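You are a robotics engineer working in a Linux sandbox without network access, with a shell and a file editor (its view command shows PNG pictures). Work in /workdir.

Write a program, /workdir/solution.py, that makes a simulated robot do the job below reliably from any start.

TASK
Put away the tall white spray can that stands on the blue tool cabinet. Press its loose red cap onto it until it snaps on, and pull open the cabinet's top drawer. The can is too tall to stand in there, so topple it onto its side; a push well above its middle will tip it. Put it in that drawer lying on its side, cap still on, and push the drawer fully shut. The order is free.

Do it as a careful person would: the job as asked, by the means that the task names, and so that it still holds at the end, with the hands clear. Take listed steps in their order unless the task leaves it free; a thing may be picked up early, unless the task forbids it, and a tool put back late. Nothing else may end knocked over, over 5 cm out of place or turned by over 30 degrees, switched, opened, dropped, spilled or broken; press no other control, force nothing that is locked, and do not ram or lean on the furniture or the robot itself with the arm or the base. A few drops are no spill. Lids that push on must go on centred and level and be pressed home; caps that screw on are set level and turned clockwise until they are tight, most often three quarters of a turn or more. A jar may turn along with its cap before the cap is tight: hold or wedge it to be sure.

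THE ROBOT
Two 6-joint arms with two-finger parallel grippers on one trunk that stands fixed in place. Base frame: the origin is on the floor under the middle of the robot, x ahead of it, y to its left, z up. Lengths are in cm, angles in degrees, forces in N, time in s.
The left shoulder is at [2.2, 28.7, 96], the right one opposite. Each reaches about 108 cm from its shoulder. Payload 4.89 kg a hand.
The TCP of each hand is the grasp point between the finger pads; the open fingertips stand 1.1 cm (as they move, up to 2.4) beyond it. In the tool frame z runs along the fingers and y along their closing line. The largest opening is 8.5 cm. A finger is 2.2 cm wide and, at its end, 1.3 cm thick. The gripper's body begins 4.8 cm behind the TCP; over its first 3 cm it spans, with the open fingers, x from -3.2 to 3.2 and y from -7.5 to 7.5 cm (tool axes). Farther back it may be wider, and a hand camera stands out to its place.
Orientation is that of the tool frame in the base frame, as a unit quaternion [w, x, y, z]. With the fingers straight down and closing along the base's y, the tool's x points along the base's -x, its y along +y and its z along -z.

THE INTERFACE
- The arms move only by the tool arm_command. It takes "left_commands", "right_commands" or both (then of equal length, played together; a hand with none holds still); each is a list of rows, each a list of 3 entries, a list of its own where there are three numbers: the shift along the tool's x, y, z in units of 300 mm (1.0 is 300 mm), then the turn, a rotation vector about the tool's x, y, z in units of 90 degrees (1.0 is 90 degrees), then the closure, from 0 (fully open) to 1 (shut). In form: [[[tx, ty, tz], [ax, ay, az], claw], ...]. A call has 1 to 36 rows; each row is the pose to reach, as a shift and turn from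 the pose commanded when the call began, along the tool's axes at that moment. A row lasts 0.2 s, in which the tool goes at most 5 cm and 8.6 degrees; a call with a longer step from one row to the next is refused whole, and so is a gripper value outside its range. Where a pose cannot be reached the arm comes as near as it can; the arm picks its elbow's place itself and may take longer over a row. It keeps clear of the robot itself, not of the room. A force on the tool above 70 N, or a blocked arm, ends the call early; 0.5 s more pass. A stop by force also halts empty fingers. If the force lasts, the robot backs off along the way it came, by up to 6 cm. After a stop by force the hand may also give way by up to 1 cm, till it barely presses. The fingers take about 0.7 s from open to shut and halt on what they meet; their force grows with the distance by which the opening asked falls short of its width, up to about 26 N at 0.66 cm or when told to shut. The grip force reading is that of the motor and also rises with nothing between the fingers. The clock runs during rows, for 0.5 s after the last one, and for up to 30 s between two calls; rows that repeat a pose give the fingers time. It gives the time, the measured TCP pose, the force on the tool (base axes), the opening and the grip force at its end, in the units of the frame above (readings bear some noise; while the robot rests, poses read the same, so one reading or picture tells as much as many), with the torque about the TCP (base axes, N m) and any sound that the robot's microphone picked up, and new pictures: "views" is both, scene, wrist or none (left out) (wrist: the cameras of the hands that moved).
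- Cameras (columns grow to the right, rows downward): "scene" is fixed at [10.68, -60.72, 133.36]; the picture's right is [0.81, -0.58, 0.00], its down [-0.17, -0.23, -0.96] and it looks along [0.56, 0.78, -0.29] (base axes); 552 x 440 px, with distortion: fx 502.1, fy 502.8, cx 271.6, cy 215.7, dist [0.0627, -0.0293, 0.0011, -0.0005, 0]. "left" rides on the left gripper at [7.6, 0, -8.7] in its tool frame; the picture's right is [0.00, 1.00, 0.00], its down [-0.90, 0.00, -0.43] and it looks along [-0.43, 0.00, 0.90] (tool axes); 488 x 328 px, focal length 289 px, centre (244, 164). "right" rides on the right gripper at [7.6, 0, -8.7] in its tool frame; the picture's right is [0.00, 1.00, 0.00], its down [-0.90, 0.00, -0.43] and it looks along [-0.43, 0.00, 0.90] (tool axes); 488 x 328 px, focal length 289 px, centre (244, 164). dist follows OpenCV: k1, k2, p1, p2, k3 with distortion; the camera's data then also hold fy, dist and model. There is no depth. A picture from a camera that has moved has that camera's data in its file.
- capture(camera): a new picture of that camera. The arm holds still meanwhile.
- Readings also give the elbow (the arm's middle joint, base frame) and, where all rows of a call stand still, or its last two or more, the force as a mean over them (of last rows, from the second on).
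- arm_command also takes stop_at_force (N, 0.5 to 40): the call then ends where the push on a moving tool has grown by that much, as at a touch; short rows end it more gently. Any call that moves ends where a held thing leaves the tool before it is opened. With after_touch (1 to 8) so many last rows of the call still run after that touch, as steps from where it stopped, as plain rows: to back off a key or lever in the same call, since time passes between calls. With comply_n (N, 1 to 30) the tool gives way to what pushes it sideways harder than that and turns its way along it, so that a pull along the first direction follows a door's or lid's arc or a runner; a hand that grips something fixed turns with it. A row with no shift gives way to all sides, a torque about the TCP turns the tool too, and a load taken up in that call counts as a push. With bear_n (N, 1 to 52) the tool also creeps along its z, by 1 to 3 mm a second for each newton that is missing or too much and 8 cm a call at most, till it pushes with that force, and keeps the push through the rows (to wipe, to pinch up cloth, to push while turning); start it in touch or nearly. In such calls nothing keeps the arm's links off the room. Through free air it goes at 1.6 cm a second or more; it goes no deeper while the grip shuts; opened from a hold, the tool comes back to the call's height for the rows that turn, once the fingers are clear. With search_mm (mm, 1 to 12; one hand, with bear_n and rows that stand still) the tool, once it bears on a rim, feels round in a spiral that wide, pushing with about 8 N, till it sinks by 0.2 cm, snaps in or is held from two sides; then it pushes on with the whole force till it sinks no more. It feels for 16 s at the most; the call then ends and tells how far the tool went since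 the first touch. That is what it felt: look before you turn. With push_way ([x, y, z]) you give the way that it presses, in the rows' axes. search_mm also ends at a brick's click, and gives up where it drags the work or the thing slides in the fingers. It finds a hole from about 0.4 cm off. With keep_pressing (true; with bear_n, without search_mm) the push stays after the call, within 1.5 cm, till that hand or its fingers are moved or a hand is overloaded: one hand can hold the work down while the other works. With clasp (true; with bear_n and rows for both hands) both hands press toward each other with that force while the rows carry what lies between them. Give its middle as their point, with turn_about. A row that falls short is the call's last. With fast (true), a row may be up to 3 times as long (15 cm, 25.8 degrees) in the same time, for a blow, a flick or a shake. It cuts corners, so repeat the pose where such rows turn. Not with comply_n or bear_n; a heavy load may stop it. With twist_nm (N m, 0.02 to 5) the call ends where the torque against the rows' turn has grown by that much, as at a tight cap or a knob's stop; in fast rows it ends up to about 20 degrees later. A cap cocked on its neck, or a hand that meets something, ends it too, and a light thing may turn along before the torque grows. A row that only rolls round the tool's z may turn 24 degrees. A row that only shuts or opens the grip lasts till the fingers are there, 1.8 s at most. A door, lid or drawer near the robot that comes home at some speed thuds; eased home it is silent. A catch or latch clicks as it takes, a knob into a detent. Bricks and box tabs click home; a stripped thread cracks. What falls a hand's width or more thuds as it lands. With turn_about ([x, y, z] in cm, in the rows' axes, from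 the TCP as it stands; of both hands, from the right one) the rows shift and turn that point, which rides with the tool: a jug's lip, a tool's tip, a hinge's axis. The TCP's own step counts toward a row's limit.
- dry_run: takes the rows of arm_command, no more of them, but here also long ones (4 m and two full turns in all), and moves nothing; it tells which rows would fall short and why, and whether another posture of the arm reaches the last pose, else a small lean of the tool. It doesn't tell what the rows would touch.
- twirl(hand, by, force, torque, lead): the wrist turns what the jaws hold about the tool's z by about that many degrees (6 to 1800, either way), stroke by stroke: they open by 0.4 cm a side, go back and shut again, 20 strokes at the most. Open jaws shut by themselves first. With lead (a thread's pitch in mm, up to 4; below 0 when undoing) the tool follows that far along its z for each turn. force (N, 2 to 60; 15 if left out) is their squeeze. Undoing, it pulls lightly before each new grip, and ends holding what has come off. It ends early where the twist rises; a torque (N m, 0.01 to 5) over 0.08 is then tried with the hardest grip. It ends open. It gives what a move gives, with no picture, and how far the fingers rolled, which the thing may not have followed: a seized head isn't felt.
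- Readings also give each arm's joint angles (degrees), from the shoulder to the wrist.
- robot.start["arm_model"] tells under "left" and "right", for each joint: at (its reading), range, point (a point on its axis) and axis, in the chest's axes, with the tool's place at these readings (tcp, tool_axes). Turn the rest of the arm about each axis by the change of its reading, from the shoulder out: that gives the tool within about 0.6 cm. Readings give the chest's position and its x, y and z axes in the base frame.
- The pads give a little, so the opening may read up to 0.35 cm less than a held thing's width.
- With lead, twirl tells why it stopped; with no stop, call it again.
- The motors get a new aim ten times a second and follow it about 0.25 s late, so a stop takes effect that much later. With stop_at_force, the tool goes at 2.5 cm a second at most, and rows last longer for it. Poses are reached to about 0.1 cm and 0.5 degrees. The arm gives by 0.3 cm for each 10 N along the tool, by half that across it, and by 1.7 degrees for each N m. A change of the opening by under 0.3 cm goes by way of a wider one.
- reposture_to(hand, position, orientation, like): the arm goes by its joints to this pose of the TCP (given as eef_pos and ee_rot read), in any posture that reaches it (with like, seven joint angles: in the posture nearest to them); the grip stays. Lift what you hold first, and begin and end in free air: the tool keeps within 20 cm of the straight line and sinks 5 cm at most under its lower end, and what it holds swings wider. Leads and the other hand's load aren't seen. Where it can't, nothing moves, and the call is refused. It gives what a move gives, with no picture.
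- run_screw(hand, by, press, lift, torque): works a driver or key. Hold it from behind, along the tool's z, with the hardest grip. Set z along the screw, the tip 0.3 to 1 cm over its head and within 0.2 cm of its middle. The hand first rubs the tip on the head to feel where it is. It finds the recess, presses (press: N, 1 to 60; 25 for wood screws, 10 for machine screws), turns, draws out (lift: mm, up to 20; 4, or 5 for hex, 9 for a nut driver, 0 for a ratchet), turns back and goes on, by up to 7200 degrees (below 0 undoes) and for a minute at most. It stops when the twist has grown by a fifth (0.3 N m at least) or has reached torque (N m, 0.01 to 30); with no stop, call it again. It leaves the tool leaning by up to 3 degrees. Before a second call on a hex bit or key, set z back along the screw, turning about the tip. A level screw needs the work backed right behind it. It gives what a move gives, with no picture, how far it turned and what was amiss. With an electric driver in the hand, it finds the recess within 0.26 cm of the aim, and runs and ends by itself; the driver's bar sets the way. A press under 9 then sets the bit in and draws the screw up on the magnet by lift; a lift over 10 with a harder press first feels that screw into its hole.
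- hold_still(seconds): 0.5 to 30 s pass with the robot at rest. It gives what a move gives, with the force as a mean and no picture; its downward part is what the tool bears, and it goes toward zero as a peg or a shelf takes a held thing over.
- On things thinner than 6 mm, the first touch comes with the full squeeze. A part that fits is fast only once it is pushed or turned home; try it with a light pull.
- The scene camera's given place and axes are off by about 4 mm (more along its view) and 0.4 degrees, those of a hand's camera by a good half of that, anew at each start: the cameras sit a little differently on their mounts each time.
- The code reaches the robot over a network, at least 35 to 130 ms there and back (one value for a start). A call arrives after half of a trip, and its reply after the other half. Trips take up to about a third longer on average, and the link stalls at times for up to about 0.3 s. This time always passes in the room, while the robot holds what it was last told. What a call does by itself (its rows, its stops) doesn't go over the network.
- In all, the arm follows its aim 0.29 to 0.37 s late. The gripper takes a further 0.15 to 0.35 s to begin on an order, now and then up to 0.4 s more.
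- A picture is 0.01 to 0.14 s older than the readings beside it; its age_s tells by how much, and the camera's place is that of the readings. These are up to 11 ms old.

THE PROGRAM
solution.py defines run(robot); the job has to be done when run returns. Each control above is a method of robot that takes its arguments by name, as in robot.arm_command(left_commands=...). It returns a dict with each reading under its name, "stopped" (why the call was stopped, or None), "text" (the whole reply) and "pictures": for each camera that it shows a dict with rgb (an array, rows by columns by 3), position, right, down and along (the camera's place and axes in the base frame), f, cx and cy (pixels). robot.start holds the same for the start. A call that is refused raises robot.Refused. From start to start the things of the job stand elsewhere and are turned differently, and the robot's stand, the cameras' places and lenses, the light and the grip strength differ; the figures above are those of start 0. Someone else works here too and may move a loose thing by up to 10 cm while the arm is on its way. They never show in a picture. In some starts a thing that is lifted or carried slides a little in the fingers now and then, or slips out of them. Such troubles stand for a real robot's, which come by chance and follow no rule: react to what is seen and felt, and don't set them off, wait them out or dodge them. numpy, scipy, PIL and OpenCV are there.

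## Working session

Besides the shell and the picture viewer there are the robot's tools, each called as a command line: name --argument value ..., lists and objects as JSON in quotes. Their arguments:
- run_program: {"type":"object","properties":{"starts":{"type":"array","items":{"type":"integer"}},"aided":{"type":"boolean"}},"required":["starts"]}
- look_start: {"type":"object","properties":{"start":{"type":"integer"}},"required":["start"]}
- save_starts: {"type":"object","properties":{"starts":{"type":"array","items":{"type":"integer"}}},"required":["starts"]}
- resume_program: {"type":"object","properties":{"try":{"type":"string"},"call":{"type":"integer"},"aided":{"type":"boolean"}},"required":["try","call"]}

Start 0 reads:
t: 0.0
left_eef_pos: [44.28, 17.0, 123.24]
left_ee_rot: [0.0, 0.0, 1.0, 0.0]
left_contact_force: [1.1, 0.4, -0.7]
left_ft_torque: [0.0, 0.0, 0.01]
left_opening: 8.52
left_finger_force: 0.0
left_joint angles: [16.1, -5.9, 0.0, 82.4, 76.5, 90.0, 16.1]
left_elbow: [1.85, 42.65, 138.06]
right_eef_pos: [35.63, -15.35, 132.04]
right_ee_rot: [0.0, 0.0, 1.0, 0.0]
right_contact_force: [0.2, -0.6, -0.3]
right_ft_torque: [-0.04, 0.03, -0.03]
right_opening: 8.55
right_finger_force: 0.1
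right_joint angles: [22.3, -9.7, 0.0, 71.8, 62.1, 90.0, 22.3]
right_elbow: [-0.77, -44.15, 137.77]
chest position: [0.01, -0.01, 95.99]
chest axes: [[1.0, 0.0, 0.0], [0.0, 1.0, 0.0], [0.0, 0.0, 1.0]]
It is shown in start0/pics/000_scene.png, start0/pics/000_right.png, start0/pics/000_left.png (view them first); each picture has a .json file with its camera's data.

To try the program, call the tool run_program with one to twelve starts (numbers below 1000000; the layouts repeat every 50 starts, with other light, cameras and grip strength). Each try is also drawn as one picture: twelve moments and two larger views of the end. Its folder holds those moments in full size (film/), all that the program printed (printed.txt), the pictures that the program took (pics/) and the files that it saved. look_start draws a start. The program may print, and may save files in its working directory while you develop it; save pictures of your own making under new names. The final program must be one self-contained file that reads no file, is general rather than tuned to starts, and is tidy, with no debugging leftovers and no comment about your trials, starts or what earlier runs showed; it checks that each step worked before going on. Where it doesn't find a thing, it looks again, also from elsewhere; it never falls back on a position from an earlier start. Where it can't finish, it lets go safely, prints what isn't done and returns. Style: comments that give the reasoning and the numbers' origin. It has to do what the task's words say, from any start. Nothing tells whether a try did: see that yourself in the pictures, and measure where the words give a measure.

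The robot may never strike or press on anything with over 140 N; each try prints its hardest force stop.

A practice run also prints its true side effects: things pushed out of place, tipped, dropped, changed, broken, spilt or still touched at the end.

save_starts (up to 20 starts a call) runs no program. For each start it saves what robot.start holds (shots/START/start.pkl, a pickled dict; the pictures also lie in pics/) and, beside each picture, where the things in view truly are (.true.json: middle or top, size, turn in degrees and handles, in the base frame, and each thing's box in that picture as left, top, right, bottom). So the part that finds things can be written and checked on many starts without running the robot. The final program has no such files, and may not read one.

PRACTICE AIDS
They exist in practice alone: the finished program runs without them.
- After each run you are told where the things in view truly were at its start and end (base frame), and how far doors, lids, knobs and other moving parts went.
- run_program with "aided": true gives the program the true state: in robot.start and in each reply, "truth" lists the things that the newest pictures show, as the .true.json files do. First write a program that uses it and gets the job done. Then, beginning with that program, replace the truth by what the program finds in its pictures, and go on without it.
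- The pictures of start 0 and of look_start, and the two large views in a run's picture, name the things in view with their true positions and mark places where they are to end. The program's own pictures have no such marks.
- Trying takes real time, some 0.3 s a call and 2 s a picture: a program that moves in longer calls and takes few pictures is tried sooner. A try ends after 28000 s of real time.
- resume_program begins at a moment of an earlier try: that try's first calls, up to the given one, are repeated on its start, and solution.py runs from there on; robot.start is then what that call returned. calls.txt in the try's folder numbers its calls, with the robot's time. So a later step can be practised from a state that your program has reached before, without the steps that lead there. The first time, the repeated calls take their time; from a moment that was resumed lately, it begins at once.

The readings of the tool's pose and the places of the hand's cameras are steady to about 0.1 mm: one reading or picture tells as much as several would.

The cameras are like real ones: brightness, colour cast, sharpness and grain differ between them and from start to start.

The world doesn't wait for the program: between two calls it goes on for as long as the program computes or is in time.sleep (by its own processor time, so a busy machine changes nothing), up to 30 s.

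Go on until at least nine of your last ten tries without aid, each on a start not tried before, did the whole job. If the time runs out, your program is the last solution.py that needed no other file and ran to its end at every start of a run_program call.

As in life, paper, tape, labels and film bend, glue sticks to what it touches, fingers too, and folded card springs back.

```bash
cd /workdir; ls -laR . | head -60; nproc; free -g; python3 -c "import cv2, scipy, numpy; print(cv2.__version__, scipy.__version__, numpy.__version__)"; cat start0/pics/*.json
```

```text
.:
total 16
drwxr-xr-x  4 agent agent 4096 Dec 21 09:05 .
drwxr-xr-x 22 root  root  4096 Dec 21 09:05 ..
drwxr-xr-x  2 agent agent 4096 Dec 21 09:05 pics
drwxr-xr-x  3 agent agent 4096 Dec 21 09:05 start0

./pics:
total 8
drwxr-xr-x 2 agent agent 4096 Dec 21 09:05 .
drwxr-xr-x 4 agent agent 4096 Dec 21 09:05 ..

./start0:
total 12
drwxr-xr-x 3 agent agent 4096 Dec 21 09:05 .
drwxr-xr-x 4 agent agent 4096 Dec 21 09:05 ..
drwxr-xr-x 2 agent agent 4096 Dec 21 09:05 pics

./start0/pics:
total 688
drwxr-xr-x 2 agent agent   4096 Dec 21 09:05 .
drwxr-xr-x 3 agent agent   4096 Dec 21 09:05 ..
-rw-r--r-- 1 agent agent    188 Jan  1  1970 000_left.json
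-rw-r--r-- 1 agent agent 190214 Jan  1  1970 000_left.png
-rw-r--r-- 1 agent agent    191 Jan  1  1970 000_right.json
-rw-r--r-- 1 agent agent 202800 Jan  1  1970 000_right.png
-rw-r--r-- 1 agent agent    276 Jan  1  1970 000_scene.json
-rw-r--r-- 1 agent agent 283791 Jan  1  1970 000_scene.png
2
               total        used        free      shared  buff/cache   available
Mem:               3           0           3           0           0           3
Swap:              0           0           0
4.12.0 1.16.1 2.3.5
{"position": [36.68, 17.02, 132.03], "right": [-0.001, 1.0, 0.0], "down": [0.9029, 0.0008, 0.4299], "along": [0.4299, 0.0004, -0.9029], "f": 289.4, "cx": 244.0, "cy": 164.0, "age_s": 0.02}{"position": [28.02, -15.37, 140.72], "right": [-0.0008, 1.0, 0.0], "down": [0.9029, 0.0008, 0.4298], "along": [0.4298, 0.0004, -0.9029], "f": 289.4, "cx": 244.0, "cy": 164.0, "age_s": 0.022}{"position": [10.68, -60.72, 133.36], "right": [0.8133, -0.5819, 0.0], "down": [-0.1663, -0.2324, -0.9583], "along": [0.5576, 0.7793, -0.2858], "f": 502.1, "cx": 271.6, "cy": 215.7, "fy": 502.8, "dist": [0.0627, -0.0293, 0.0011, -0.0005, 0], "model": "radial", "age_s": 0.027}
```

View /workdir/start0/pics/000_scene.png

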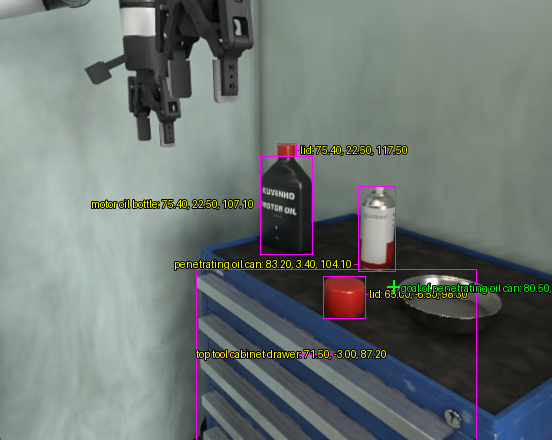

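View /workdir/start0/pics/000_right.png

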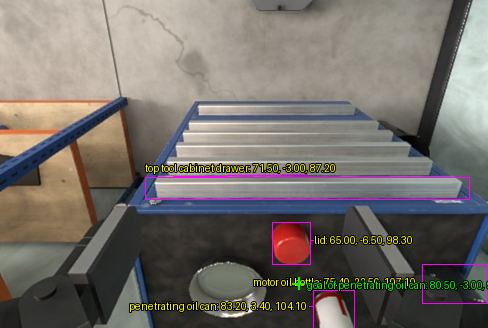

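View /workdir/start0/pics/000_left.png

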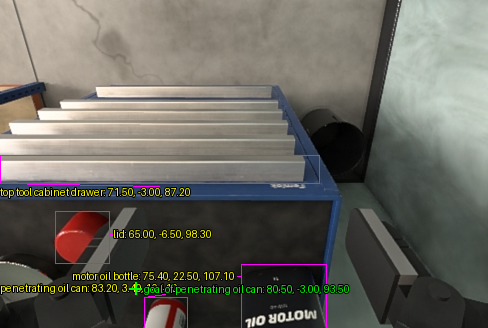

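save_starts --starts '[0,1,2,3,4,5,6,7,8,9,10,11,12,13,14,15,16,17,18,19]'

```text
shots/0: start.pkl, pics/000_scene.true.json, pics/000_right.true.json, pics/000_left.true.json
shots/1: start.pkl, pics/000_scene.true.json, pics/000_right.true.json, pics/000_left.true.json
shots/2: start.pkl, pics/000_scene.true.json, pics/000_right.true.json, pics/000_left.true.json
shots/3: start.pkl, pics/000_scene.true.json, pics/000_right.true.json, pics/000_left.true.json
shots/4: start.pkl, pics/000_scene.true.json, pics/000_right.true.json, pics/000_left.true.json
shots/5: start.pkl, pics/000_scene.true.json, pics/000_right.true.json, pics/000_left.true.json
shots/6: start.pkl, pics/000_scene.true.json, pics/000_right.true.json, pics/000_left.true.json
shots/7: start.pkl, pics/000_scene.true.json, pics/000_right.true.json, pics/000_left.true.json
shots/8: start.pkl, pics/000_scene.true.json, pics/000_right.true.json, pics/000_left.true.json
shots/9: start.pkl, pics/000_scene.true.json, pics/000_right.true.json, pics/000_left.true.json
shots/10: start.pkl, pics/000_scene.true.json, pics/000_right.true.json, pics/000_left.true.json
shots/11: start.pkl, pics/000_scene.true.json, pics/000_right.true.json, pics/000_left.true.json
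shots/12: start.pkl, pics/000_scene.true.json, pics/000_right.true.json, pics/000_left.true.json
shots/13: start.pkl, pics/000_scene.true.json, pics/000_right.true.json, pics/000_left.true.json
shots/14: start.pkl, pics/000_scene.true.json, pics/000_right.true.json, pics/000_left.true.json
shots/15: start.pkl, pics/000_scene.true.json, pics/000_right.true.json, pics/000_left.true.json
shots/16: start.pkl, pics/000_scene.true.json, pics/000_right.true.json, pics/000_left.true.json
shots/17: start.pkl, pics/000_scene.true.json, pics/000_right.true.json, pics/000_left.true.json
shots/18: start.pkl, pics/000_scene.true.json, pics/000_right.true.json, pics/000_left.true.json
shots/19: start.pkl, pics/000_scene.true.json, pics/000_right.true.json, pics/000_left.true.json
```

```bash
cd /workdir; cat shots/0/pics/000_scene.true.json; echo; cat shots/0/pics/000_right.true.json; echo; python3 -c "
import pickle,pprint
d=pickle.load(open('shots/0/start.pkl','rb'))
for k,v in d.items():
    if k=='pictures':
        for c,p in v.items(): print(c,{a:(b if a!='rgb' else b.shape) for a,b in p.items()})
    else: print(k, v)
"
```

```text
{"time_s": 0.0, "things": [{"name": "penetrating oil can", "centre": [83.2, 3.4, 104.1], "size": [6.6, 6.6, 16.2], "yaw": 61.0, "tilt": 0, "foot_top_z": [96.0, 112.1], "box": [358, 186, 395, 271]}, {"name": "top tool cabinet drawer", "centre": [71.5, -3.0, 87.2], "handles": [[55.2, -3.0, 91.2]], "moves": "slides", "axis": [-1.0, 0.0, 0.0], "now": 0.0, "shut_open": [0.0, 37.5], "box": [196, 269, 476, 445]}, {"name": "lid", "centre": [75.4, 22.5, 117.5], "size": [4.0, 4.0, 2.2], "yaw": -78.0, "tilt": 0, "foot_top_z": [116.4, 118.6], "box": [277, 143, 296, 156]}, {"name": "motor oil bottle", "centre": [75.4, 22.5, 107.1], "size": [11.7, 5.8, 22.3], "yaw":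 -78.0, "tilt": 0, "foot_top_z": [96.0, 118.3], "box": [260, 156, 312, 254]}, {"name": "lid", "centre": [65.0, -6.5, 98.3], "size": [6.6, 6.6, 4.6], "yaw": 90.0, "tilt": 0, "foot_top_z": [96.0, 100.5], "box": [323, 276, 365, 318]}]}
{"time_s": 0.0, "things": [{"name": "penetrating oil can", "centre": [83.2, 3.4, 104.1], "size": [6.6, 6.6, 16.2], "yaw": 61.0, "tilt": 0, "foot_top_z": [96.0, 112.1], "box": [313, 290, 354, 328]}, {"name": "top tool cabinet drawer", "centre": [71.5, -3.0, 87.2], "handles": [[55.2, -3.0, 91.2]], "moves": "slides", "axis": [-1.0, 0.0, 0.0], "now": 0.0, "shut_open": [0.0, 37.5], "box": [145, 177, 469, 199]}, {"name": "lid", "centre": [75.4, 22.5, 117.5], "size": [4.0, 4.0, 2.2], "yaw": -78.0, "tilt": 0, "foot_top_z": [116.4, 118.6]}, {"name": "motor oil bottle", "centre": [75.4, 22.5, 107.1], "size": [11.7, 5.8, 22.3], "yaw": -78.0, "tilt": 0, "foot_top_z": [96.0, 118.3], "box": [422, 264, 487, 303]}, {"name": "lid", "centre": [65.0, -6.5, 98.3], "size": [6.6, 6.6, 4.6], "yaw": 90.0, "tilt": 0, "foot_top_z": [96.0, 100.5], "box": [272, 222, 310, 264]}]}
stopped None
text t: 0.0
left_eef_pos: [44.28, 17.0, 123.24]
left_ee_rot: [0.0, 0.0, 1.0, 0.0]
left_contact_force: [1.1, 0.4, -0.7]
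left_ft_torque: [0.0, 0.0, 0.01]
left_opening: 8.52
left_finger_force: 0.0
left_joint angles: [16.1, -5.9, 0.0, 82.4, 76.5, 90.0, 16.1]
left_elbow: [1.85, 42.65, 138.06]
right_eef_pos: [35.63, -15.35, 132.04]
right_ee_rot: [0.0, 0.0, 1.0, 0.0]
right_contact_force: [0.2, -0.6, -0.3]
right_ft_torque: [-0.04, 0.03, -0.03]
right_opening: 8.55
right_finger_force: 0.1
right_joint angles: [22.3, -9.7, 0.0, 71.8, 62.1, 90.0, 22.3]
right_elbow: [-0.77, -44.15, 137.77]
chest position: [0.01, -0.01, 95.99]
chest axes: [[1.0, 0.0, 0.0], [0.0, 1.0, 0.0], [0.0, 0.0, 1.0]]
t 0.0
left_eef_pos [44.28, 17.0, 123.24]
left_ee_rot [0.0, 0.0, 1.0, 0.0]
left_contact_force [1.1, 0.4, -0.7]
left_ft_torque [0.0, 0.0, 0.01]
left_opening 8.52
left_finger_force 0.0
left_joint angles [16.1, -5.9, 0.0, 82.4, 76.5, 90.0, 16.1]
left_elbow [1.85, 42.65, 138.06]
right_eef_pos [35.63, -15.35, 132.04]
right_ee_rot [0.0, 0.0, 1.0, 0.0]
right_contact_force [0.2, -0.6, -0.3]
right_ft_torque [-0.04, 0.03, -0.03]
right_opening 8.55
right_finger_force 0.1
right_joint angles [22.3, -9.7, 0.0, 71.8, 62.1, 90.0, 22.3]
right_elbow [-0.77, -44.15, 137.77]
chest position [0.01, -0.01, 95.99]
chest axes [[1.0, 0.0, 0.0], [0.0, 1.0, 0.0], [0.0, 0.0, 1.0]]
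scene {'position': array([ 10.68, -60.72, 133.36]), 'right': array([ 0.8133, -0.5819,  0.    ]), 'down': array([-0.1663, -0.2324, -0.9583]), 'along': array([ 0.5576,  0.7793, -0.2858]), 'f': 502.1, 'cx': 271.6, 'cy': 215.7, 'fy': 502.8, 'dist': array([ 0.0627, -0.0293,  0.0011, -0.0005,  0.    ]), 'model': 'radial', 'age_s': 0.027, 'rgb': (440, 552, 3)}
right {'position': array([ 28.02, -15.37, 140.72]), 'right': array([-8.e-04,  1.e+00,  0.e+00]), 'down': array([9.029e-01, 8.000e-04, 4.298e-01]), 'along': array([ 4.298e-01,  4.000e-04, -9.029e-01]), 'f': 289.4, 'cx': 244.0, 'cy': 164.0, 'age_s': 0.022, 'rgb': (328, 488, 3)}
left {'position': array([ 36.68,  17.02, 132.03]), 'right': array([-0.001,  1.   ,  0.   ]), 'down': array([9.029e-01, 8.000e-04, 4.299e-01]), 'along': array([ 4.299e-01,  4.000e-04, -9.029e-01]), 'f': 289.4, 'cx': 244.0, 'cy': 164.0, 'age_s': 0.02, 'rgb': (328, 488, 3)}
arm_model {'left': {'at': [16.1, -5.95, 0.0, 82.4, 76.46, 90.0, 16.09], 'range': [[-170.0, 170.0], [-95.0, 112.0], [0.0, 0.0], [2.0, 164.0], [-66.0, 273.0], [-170.0, 170.0], [-175.0, 175.0]], 'point': [[6.0, 42.0, 0.0], [2.17, 28.74, 0.0], [2.17, 28.74, 0.0], [1.58, 42.55, 42.27], [38.19, 31.98, 51.45], [34.67, 19.78, 51.45], [44.28, 17.01, 41.45]], 'axis': [[0.0, 0.0, -1.0], [0.2772, 0.9608, 0.0], [0.0, 0.0, 0.0], [0.2772, 0.9608, 0.0], [-0.2772, -0.9608, 0.0], [0.9608, -0.2772, 0.0], [0.0, 0.0001, 1.0]], 'slides': [False, False, False, False, False, False, False], 'tcp': [44.28, 17.01, 27.25], 'tool_axes': [[-1.0, 0.0, 0.0], [0.0, 1.0, -0.0001], [0.0, -0.0001, -1.0]]}, 'right': {'at': [22.28, -9.66, 0.0, 71.75, 62.1, 90.0, 22.28], 'range': [[-170.0, 170.0], [-95.0, 112.0], [0.0, 0.0], [2.0, 164.0], [-66.0, 273.0], [-170.0, 170.0], [-175.0, 175.0]], 'point': [[6.0, -42.0, 0.0], [0.77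, -29.23, 0.0], [0.77, -29.23, 0.0], [-0.86, -44.06, 41.9], [31.19, -30.92, 60.24], [26.38, -19.17, 60.24], [35.63, -15.38, 50.24]], 'axis': [[0.0, 0.0, 1.0], [-0.3791, 0.9253, 0.0], [0.0, 0.0, 0.0], [-0.3791, 0.9253, 0.0], [0.3791, -0.9253, 0.0], [-0.9253, -0.3791, -0.0001], [0.0001, 0.0, -1.0]], 'slides': [False, False, False, False, False, False, False], 'tcp': [35.63, -15.38, 36.04], 'tool_axes': [[-1.0, 0.0, -0.0001], [0.0, 1.0, 0.0], [0.0001, 0.0, -1.0]]}}
```

```bash
cd /workdir; mkdir -p dev; cat > dev/mont.py <<'E'
import sys,cv2,numpy as np
def mont(files,out,cols=4,scale=1.0,labels=None):
    ims=[cv2.imread(f) if isinstance(f,str) else f for f in files]
    h=max(i.shape[0] for i in ims); w=max(i.shape[1] for i in ims)
    rows=(len(ims)+cols-1)//cols
    M=np.zeros((rows*h,cols*w,3),np.uint8)
    for k,i in enumerate(ims):
        i=i.copy()
        if labels: cv2.putText(i,str(labels[k]),(3,18),0,0.6,(0,255,255),2)
        M[k//cols*h:k//cols*h+i.shape[0],k%cols*w:k%cols*w+i.shape[1]]=i
    if scale!=1: M=cv2.resize(M,None,fx=scale,fy=scale,interpolation=cv2.INTER_AREA if scale<1 else cv2.INTER_CUBIC)
    cv2.imwrite(out,M)
if __name__=='__main__':
    mont(sys.argv[4:],sys.argv[1],int(sys.argv[2]),float(sys.argv[3]),labels=[f.split('/')[-1][:-4] for f in sys.argv[4:]])
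E
python3 -c "
import sys; sys.path.insert(0,'dev')
from mont import mont
mont([f'shots/{i}/pics/000_scene.png' for i in range(20)],'dev/m1.png',5,0.7,list(range(20)))
mont([f'shots/{i}/pics/000_right.png' for i in range(20)],'dev/m2.png',5,0.7,list(range(20)))
"
```

```text
(no output)
```

View /workdir/dev/m1.png

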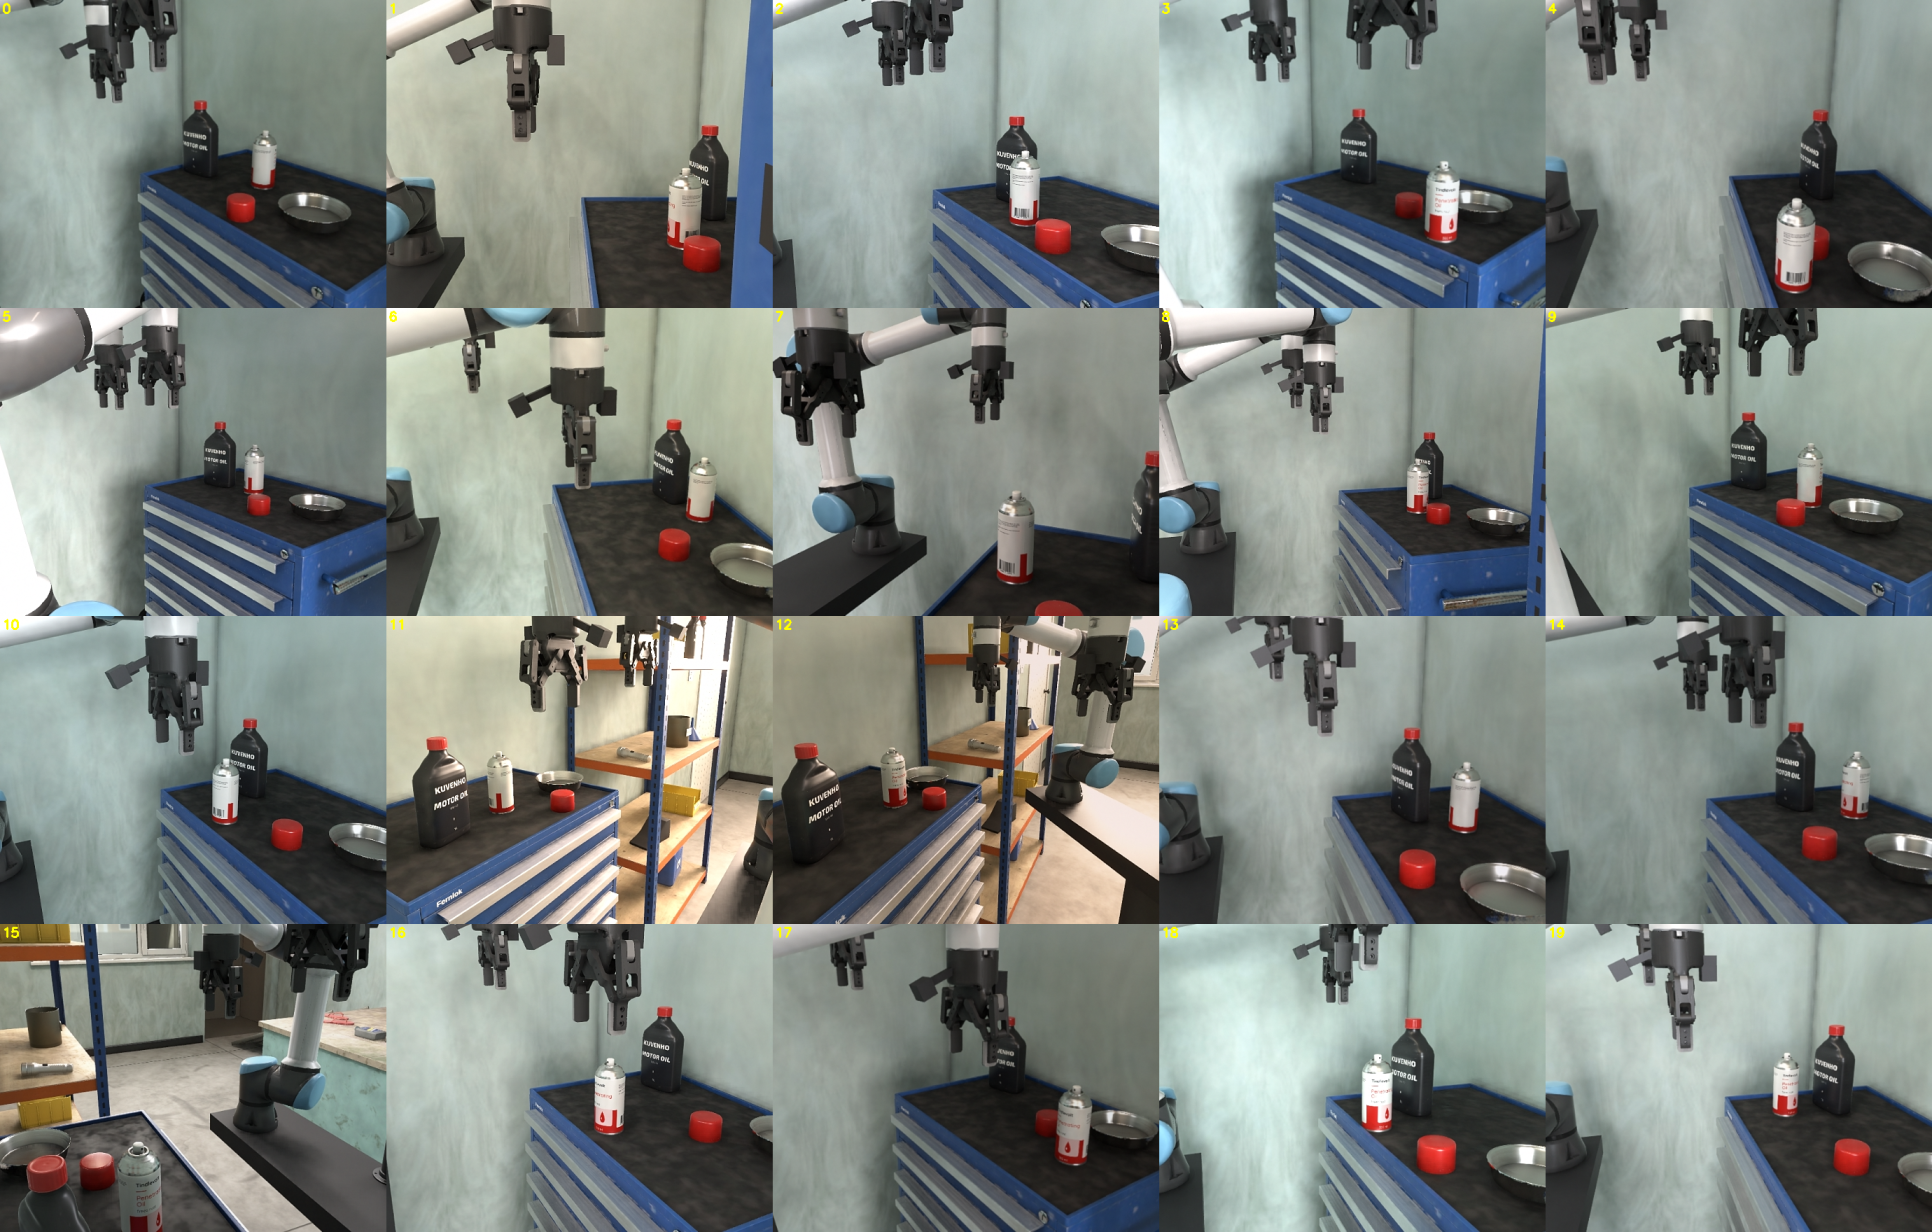

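View /workdir/dev/m2.png

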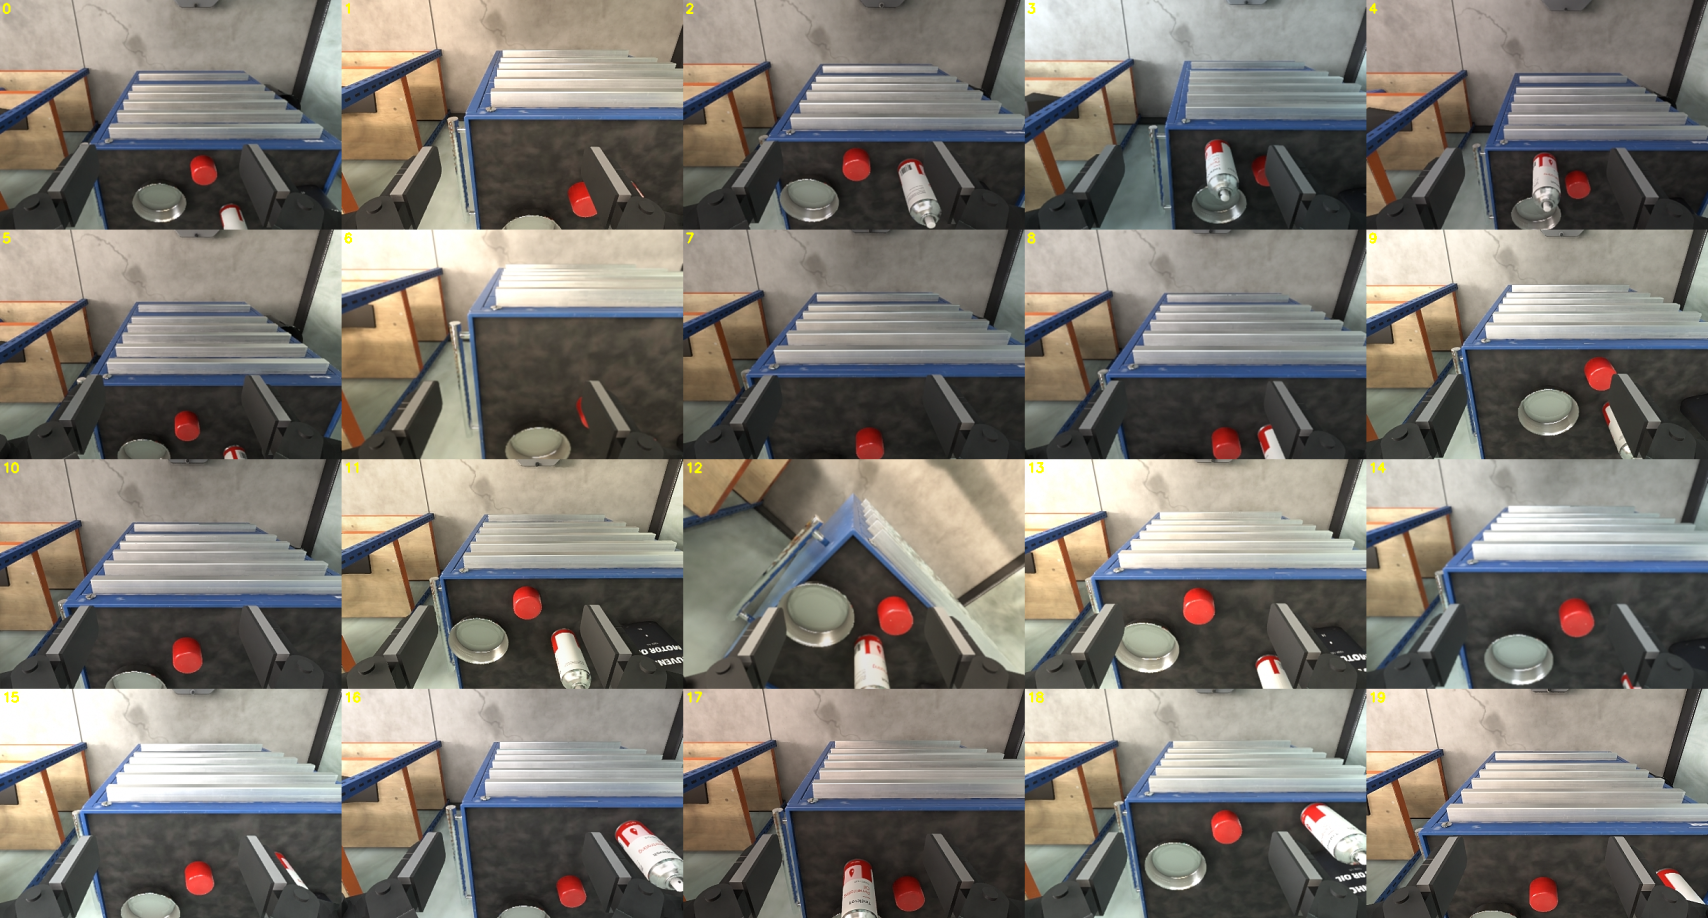

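```bash
cd /workdir; cat > dev/tab.py <<'E'
import json,pickle,sys,glob,os
for i in sorted(int(x) for x in os.listdir('shots')):
    th={}
    for c in ('scene','left','right'):
        for t in json.load(open(f'shots/{i}/pics/000_{c}.true.json'))['things']:
            th[(t['name'],tuple(t['centre']))]=t
    d=pickle.load(open(f'shots/{i}/start.pkl','rb'))
    print(i,'L',d['left_eef_pos'],'R',d['right_eef_pos'],'chest',d['chest position'],'cam',d['pictures']['scene']['position'])
    for k,t in sorted(th.items()):
        print('    ',t['name'],t['centre'],t.get('size',''),t.get('yaw',''),t.get('foot_top_z',''),t.get('handles',''),t.get('axis',''),t.get('shut_open',''),t.get('now',''))
E
python3 dev/tab.py
```

```text
0 L [44.28, 17.0, 123.24] R [35.63, -15.35, 132.04] chest [0.01, -0.01, 95.99] cam [ 10.68 -60.72 133.36]
     lid [65.0, -6.5, 98.3] [6.6, 6.6, 4.6] 90.0 [96.0, 100.5]    
     lid [75.4, 22.5, 117.5] [4.0, 4.0, 2.2] -78.0 [116.4, 118.6]    
     motor oil bottle [75.4, 22.5, 107.1] [11.7, 5.8, 22.3] -78.0 [96.0, 118.3]    
     penetrating oil can [83.2, 3.4, 104.1] [6.6, 6.6, 16.2] 61.0 [96.0, 112.1]    
     top tool cabinet drawer [71.5, -3.0, 87.2]    [[55.2, -3.0, 91.2]] [-1.0, 0.0, 0.0] [0.0, 37.5] 0.0
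1 L [39.22, 26.59, 128.04] R [43.97, -17.67, 123.24] chest [0.0, -0.0, 96.0] cam [ 49.84 -72.74 129.  ]
     lid [74.3, -1.0, 98.3] [6.6, 6.6, 4.6] 90.0 [96.0, 100.5]    
     penetrating oil can [73.6, 8.5, 104.1] [6.6, 6.6, 16.2] -102.0 [96.0, 112.1]    
     top tool cabinet drawer [66.5, 7.0, 87.2]    [[50.2, 7.0, 91.2]] [-1.0, 0.0, 0.0] [0.0, 37.5] 0.0
2 L [37.3, 10.74, 127.32] R [35.1, -16.54, 128.54] chest [-0.02, 0.0, 95.99] cam [ 15.61 -71.46 124.31]
     lid [60.0, -15.8, 98.3] [6.6, 6.6, 4.6] 90.0 [96.0, 100.5]    
     lid [70.4, 13.2, 117.5] [4.0, 4.0, 2.2] -78.0 [116.4, 118.6]    
     motor oil bottle [70.4, 13.2, 107.1] [11.7, 5.8, 22.3] -78.0 [96.0, 118.3]    
     penetrating oil can [63.0, -1.9, 104.1] [6.6, 6.6, 16.2] -166.0 [96.0, 112.1]    
     top tool cabinet drawer [66.5, -3.0, 87.2]    [[50.2, -3.0, 91.2]] [-1.0, 0.0, 0.0] [0.0, 37.5] 0.0
3 L [38.56, 4.4, 128.88] R [37.16, -29.46, 131.38] chest [0.0, -0.0, 95.99] cam [ -3.92 -67.67 129.69]
     lid [65.9, -11.0, 98.3] [6.6, 6.6, 4.6] 90.0 [96.0, 100.5]    
     lid [76.3, 18.0, 117.5] [4.0, 4.0, 2.2] -78.0 [116.4, 118.6]    
     penetrating oil can [60.7, -23.8, 104.1] [6.6, 6.6, 16.2] -30.0 [96.0, 112.1]    
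     top tool cabinet drawer [66.5, -3.0, 87.2]    [[50.2, -3.0, 91.2]] [-1.0, 0.0, 0.0] [0.0, 37.5] 0.0
4 L [37.6, 9.65, 130.49] R [34.49, -17.78, 134.02] chest [0.01, -0.01, 96.01] cam [ 43.87 -77.29 141.  ]
     penetrating oil can [63.7, -15.5, 104.1] [6.6, 6.6, 16.2] -130.0 [96.0, 112.1]    
     top tool cabinet drawer [71.5, 2.0, 87.2]    [[55.2, 2.0, 91.2]] [-1.0, 0.0, 0.0] [0.0, 37.5] 0.0
5 L [37.21, 11.08, 127.09] R [35.63, -15.36, 129.35] chest [0.0, 0.01, 95.99] cam [-13.27 -90.48 135.08]
     penetrating oil can [85.3, 4.2, 104.1] [6.6, 6.6, 16.2] 110.0 [96.0, 112.1]    
     top tool cabinet drawer [71.5, -3.0, 87.2]    [[55.2, -3.0, 91.2]] [-1.0, 0.0, 0.0] [0.0, 37.5] 0.0
6 L [33.84, 18.92, 129.91] R [50.72, -23.92, 123.23] chest [-0.01, 0.01, 96.01] cam [ 40.99 -80.98 143.45]
     lid [75.3, -6.0, 98.3] [6.6, 6.6, 4.6] 90.0 [96.0, 100.5]    
     penetrating oil can [88.6, 9.6, 104.1] [6.6, 6.6, 16.2] 94.0 [96.0, 112.1]    
     steel parts dish [85.7, -18.0, 98.1] [15.0, 14.6, 4.2] -90.0 [96.0, 100.2]    
     top tool cabinet drawer [66.5, 2.0, 87.2]    [[50.2, 2.0, 91.2]] [-1.0, 0.0, 0.0] [0.0, 37.5] 0.0
7 L [48.47, 28.12, 123.26] R [37.49, -9.95, 123.23] chest [-0.02, 0.0, 95.99] cam [ 82.92 -59.22 131.21]
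     lid [72.9, -6.0, 98.3] [6.6, 6.6, 4.6] 90.0 [96.0, 100.5]    
     lid [83.3, 23.0, 117.5] [4.0, 4.0, 2.2] -78.0 [116.4, 118.6]    
     motor oil bottle [83.3, 23.0, 107.1] [11.7, 5.8, 22.3] -78.0 [96.0, 118.3]    
     penetrating oil can [61.6, 9.6, 104.1] [6.6, 6.6, 16.2] -135.0 [96.0, 112.1]    
     top tool cabinet drawer [66.5, 2.0, 87.2]    [[50.2, 2.0, 91.2]] [-1.0, 0.0, 0.0] [0.0, 37.5] 0.0
8 L [35.34, 16.03, 128.55] R [37.91, -8.31, 123.24] chest [-0.01, 0.0, 96.0] cam [  20.7  -104.28  129.66]
     lid [72.7, -1.0, 98.3] [6.6, 6.6, 4.6] 90.0 [96.0, 100.5]    
     penetrating oil can [71.3, 10.3, 104.1] [6.6, 6.6, 16.2] 30.0 [96.0, 112.1]    
     top tool cabinet drawer [66.5, 7.0, 87.2]    [[50.2, 7.0, 91.2]] [-1.0, 0.0, 0.0] [0.0, 37.5] 0.0
9 L [43.07, 19.9, 125.56] R [35.83, -14.88, 129.21] chest [0.0, 0.0, 96.0] cam [ -2.2  -57.71 126.47]
     lid [55.0, -0.1, 98.3] [6.6, 6.6, 4.6] 90.0 [96.0, 100.5]    
     lid [65.4, 28.9, 117.5] [4.0, 4.0, 2.2] -78.0 [116.4, 118.6]    
     motor oil bottle [65.4, 28.9, 107.1] [11.7, 5.8, 22.3] -78.0 [96.0, 118.3]    
     penetrating oil can [67.5, 5.9, 104.1] [6.6, 6.6, 16.2] 53.0 [96.0, 112.1]    
     steel parts dish [65.4, -12.1, 98.1] [15.0, 14.6, 4.2] -90.0 [96.0, 100.2]    
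     top tool cabinet drawer [61.5, 2.0, 87.2]    [[45.2, 2.0, 91.2]] [-1.0, 0.0, 0.0] [0.0, 37.5] 0.0
10 L [50.57, 24.18, 123.25] R [37.5, -9.9, 123.22] chest [-0.01, 0.0, 96.01] cam [ 15.45 -58.99 135.14]
     lid [66.4, -6.0, 98.3] [6.6, 6.6, 4.6] 90.0 [96.0, 100.5]    
     lid [76.8, 23.0, 117.5] [4.0, 4.0, 2.2] -78.0 [116.4, 118.6]    
     motor oil bottle [76.8, 23.0, 107.1] [11.7, 5.8, 22.3] -78.0 [96.0, 118.3]    
     penetrating oil can [60.7, 10.4, 104.1] [6.6, 6.6, 16.2] 172.0 [96.0, 112.1]    
     top tool cabinet drawer [66.5, 2.0, 87.2]    [[50.2, 2.0, 91.2]] [-1.0, 0.0, 0.0] [0.0, 37.5] 0.0
11 L [36.59, 12.92, 127.08] R [35.52, -15.62, 129.96] chest [-0.0, -0.0, 95.99] cam [-1.0000e-01  5.9450e+01  1.3129e+02]
     lid [55.0, -11.9, 98.3] [6.6, 6.6, 4.6] 90.0 [96.0, 100.5]    
     lid [65.4, 17.1, 117.5] [4.0, 4.0, 2.2] -78.0 [116.4, 118.6]    
     motor oil bottle [65.4, 17.1, 107.1] [11.7, 5.8, 22.3] -78.0 [96.0, 118.3]    
     penetrating oil can [67.8, -1.6, 104.1] [6.6, 6.6, 16.2] 37.0 [96.0, 112.1]    
     top tool cabinet drawer [61.5, 2.0, 87.2]    [[45.2, 2.0, 91.2]] [-1.0, 0.0, 0.0] [0.0, 37.5] 0.0
12 L [38.14, 7.14, 123.24] R [50.25, -24.86, 123.27] chest [-0.0, 0.02, 96.0] cam [ 87.15  63.28 133.4 ]
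     lid [68.3, -16.6, 98.3] [6.6, 6.6, 4.6] 45.0 [96.0, 100.5]    
     penetrating oil can [78.3, -21.6, 104.1] [6.6, 6.6, 16.2] -143.0 [96.0, 112.1]    
     steel parts dish [67.2, -32.4, 98.1] [15.0, 14.6, 4.2] -135.0 [96.0, 100.2]    
     top tool cabinet drawer [83.8, -10.3, 87.2]    [[72.3, 1.3, 91.2]] [-0.71, 0.71, 0.0] [0.0, 37.5] 0.0
13 L [33.35, 19.83, 131.82] R [37.39, -10.37, 125.89] chest [0.0, 0.0, 96.0] cam [ 27.45 -70.52 135.67]
     lid [55.0, -9.6, 98.3] [6.6, 6.6, 4.6] 90.0 [96.0, 100.5]    
     lid [65.4, 19.4, 117.5] [4.0, 4.0, 2.2] -78.0 [116.4, 118.6]    
     motor oil bottle [65.4, 19.4, 107.1] [11.7, 5.8, 22.3] -78.0 [96.0, 118.3]    
     penetrating oil can [74.7, 8.9, 104.1] [6.6, 6.6, 16.2] 92.0 [96.0, 112.1]    
     steel parts dish [65.4, -21.6, 98.1] [15.0, 14.6, 4.2] -90.0 [96.0, 100.2]    
     top tool cabinet drawer [61.5, 2.0, 87.2]    [[45.2, 2.0, 91.2]] [-1.0, 0.0, 0.0] [0.0, 37.5] 0.0
14 L [48.8, 27.61, 123.25] R [45.32, -14.07, 123.27] chest [0.0, -0.0, 95.99] cam [ 24.08 -68.45 127.36]
     lid [64.0, -6.0, 98.3] [6.6, 6.6, 4.6] 90.0 [96.0, 100.5]    
     lid [74.4, 23.0, 117.5] [4.0, 4.0, 2.2] -78.0 [116.4, 118.6]    
     motor oil bottle [74.4, 23.0, 107.1] [11.7, 5.8, 22.3] -78.0 [96.0, 118.3]    
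     penetrating oil can [84.9, 11.2, 104.1] [6.6, 6.6, 16.2] -98.0 [96.0, 112.1]    
     steel parts dish [74.4, -18.0, 98.1] [15.0, 14.6, 4.2] -90.0 [96.0, 100.2]    
     top tool cabinet drawer [66.5, 2.0, 87.2]    [[50.2, 2.0, 91.2]] [-1.0, 0.0, 0.0] [0.0, 37.5] 0.0
15 L [35.57, 15.54, 133.55] R [36.6, -12.94, 125.88] chest [-0.01, 0.01, 95.99] cam [ 78.91  64.29 142.32]
     lid [66.3, -6.0, 98.3] [6.6, 6.6, 4.6] 90.0 [96.0, 100.5]    
     lid [76.7, 23.0, 117.5] [4.0, 4.0, 2.2] -78.0 [116.4, 118.6]    
     penetrating oil can [63.2, 11.6, 104.1] [6.6, 6.6, 16.2] -157.0 [96.0, 112.1]    
     top tool cabinet drawer [61.5, 2.0, 87.2]    [[45.2, 2.0, 91.2]] [-1.0, 0.0, 0.0] [0.0, 37.5] 0.0
16 L [41.79, 22.46, 127.16] R [42.57, -20.89, 126.35] chest [-0.01, 0.01, 96.01] cam [ 17.46 -66.36 135.21]
     penetrating oil can [61.0, 5.9, 104.1] [6.6, 6.6, 16.2] -72.0 [96.0, 112.1]    
     top tool cabinet drawer [66.5, 2.0, 87.2]    [[50.2, 2.0, 91.2]] [-1.0, 0.0, 0.0] [0.0, 37.5] 0.0
17 L [36.06, 14.32, 131.58] R [43.54, -18.82, 123.25] chest [-0.02, -0.01, 96.0] cam [  9.81 -67.88 138.38]
     lid [75.4, -6.0, 98.3] [6.6, 6.6, 4.6] 90.0 [96.0, 100.5]    
     penetrating oil can [70.0, -17.7, 104.1] [6.6, 6.6, 16.2] -77.0 [96.0, 112.1]    
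     top tool cabinet drawer [66.5, 2.0, 87.2]    [[50.2, 2.0, 91.2]] [-1.0, 0.0, 0.0] [0.0, 37.5] 0.0
18 L [47.9, 29.12, 123.27] R [37.2, -10.97, 129.58] chest [0.01, 0.03, 96.0] cam [ 18.43 -62.25 127.83]
     lid [55.0, -4.0, 98.3] [6.6, 6.6, 4.6] 90.0 [96.0, 100.5]    
     lid [65.4, 25.0, 117.5] [4.0, 4.0, 2.2] -78.0 [116.4, 118.6]    
     motor oil bottle [65.4, 25.0, 107.1] [11.7, 5.8, 22.3] -78.0 [96.0, 118.3]    
     penetrating oil can [53.0, 17.1, 104.1] [6.6, 6.6, 16.2] 5.0 [96.0, 112.1]    
     steel parts dish [65.4, -16.0, 98.1] [15.0, 14.6, 4.2] -90.0 [96.0, 100.2]    
     top tool cabinet drawer [61.5, 7.0, 87.2]    [[45.2, 7.0, 91.2]] [-1.0, 0.0, 0.0] [0.0, 37.5] 0.0
19 L [34.06, 18.61, 130.77] R [38.02, -7.71, 123.27] chest [0.01, 0.01, 96.02] cam [ 33.06 -64.84 134.37]
     lid [70.0, -6.0, 98.3] [6.6, 6.6, 4.6] 90.0 [96.0, 100.5]    
     penetrating oil can [67.2, 23.0, 104.1] [6.6, 6.6, 16.2] 13.0 [96.0, 112.1]    
     top tool cabinet drawer [66.5, 2.0, 87.2]    [[50.2, 2.0, 91.2]] [-1.0, 0.0, 0.0] [0.0, 37.5] 0.0
```

save_starts --starts '[20,21,22,23,24,25,26,27,28,29,30,31,32,33,34,35,36,37,38,39]'

```text
shots/20: start.pkl, pics/000_scene.true.json, pics/000_right.true.json, pics/000_left.true.json
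shots/21: start.pkl, pics/000_scene.true.json, pics/000_right.true.json, pics/000_left.true.json
shots/22: start.pkl, pics/000_scene.true.json, pics/000_right.true.json, pics/000_left.true.json
shots/23: start.pkl, pics/000_scene.true.json, pics/000_right.true.json, pics/000_left.true.json
shots/24: start.pkl, pics/000_scene.true.json, pics/000_right.true.json, pics/000_left.true.json
shots/25: start.pkl, pics/000_scene.true.json, pics/000_right.true.json, pics/000_left.true.json
shots/26: start.pkl, pics/000_scene.true.json, pics/000_right.true.json, pics/000_left.true.json
shots/27: start.pkl, pics/000_scene.true.json, pics/000_right.true.json, pics/000_left.true.json
shots/28: start.pkl, pics/000_scene.true.json, pics/000_right.true.json, pics/000_left.true.json
shots/29: start.pkl, pics/000_scene.true.json, pics/000_right.true.json, pics/000_left.true.json
shots/30: start.pkl, pics/000_scene.true.json, pics/000_right.true.json, pics/000_left.true.json
shots/31: start.pkl, pics/000_scene.true.json, pics/000_right.true.json, pics/000_left.true.json
shots/32: start.pkl, pics/000_scene.true.json, pics/000_right.true.json, pics/000_left.true.json
shots/33: start.pkl, pics/000_scene.true.json, pics/000_right.true.json, pics/000_left.true.json
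shots/34: start.pkl, pics/000_scene.true.json, pics/000_right.true.json, pics/000_left.true.json
shots/35: start.pkl, pics/000_scene.true.json, pics/000_right.true.json, pics/000_left.true.json
shots/36: start.pkl, pics/000_scene.true.json, pics/000_right.true.json, pics/000_left.true.json
shots/37: start.pkl, pics/000_scene.true.json, pics/000_right.true.json, pics/000_left.true.json
shots/38: start.pkl, pics/000_scene.true.json, pics/000_right.true.json, pics/000_left.true.json
shots/39: start.pkl, pics/000_scene.true.json, pics/000_right.true.json, pics/000_left.true.json
```

look_start --start 12

```text
t: 0.0
left_eef_pos: [38.14, 7.14, 123.24]
left_ee_rot: [0.0, 0.0, 1.0, 0.0]
left_contact_force: [-0.6, -0.3, 1.0]
left_ft_torque: [-0.02, 0.01, 0.02]
left_opening: 8.5
left_finger_force: 0.1
left_joint angles: [30.9, -3.6, 0.0, 80.3, 76.7, 90.0, 30.9]
left_elbow: [3.24, 42.99, 138.29]
right_eef_pos: [50.25, -24.86, 123.27]
right_ee_rot: [0.0, 0.0, 1.0, 0.0]
right_contact_force: [0.1, -0.8, 1.4]
right_ft_torque: [-0.02, 0.02, 0.01]
right_opening: 8.53
right_finger_force: 0.1
right_joint angles: [4.8, -3.5, 0.0, 80.2, 76.7, 90.0, 4.8]
right_elbow: [3.37, -41.42, 138.41]
chest position: [-0.0, 0.02, 96.0]
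chest axes: [[1.0, -0.0002, 0.0], [0.0002, 1.0, 0.0], [0.0, 0.0, 1.0]]
pictures: runs/003_start12/pics/000_scene.png, runs/003_start12/pics/000_right.png, runs/003_start12/pics/000_left.png
```

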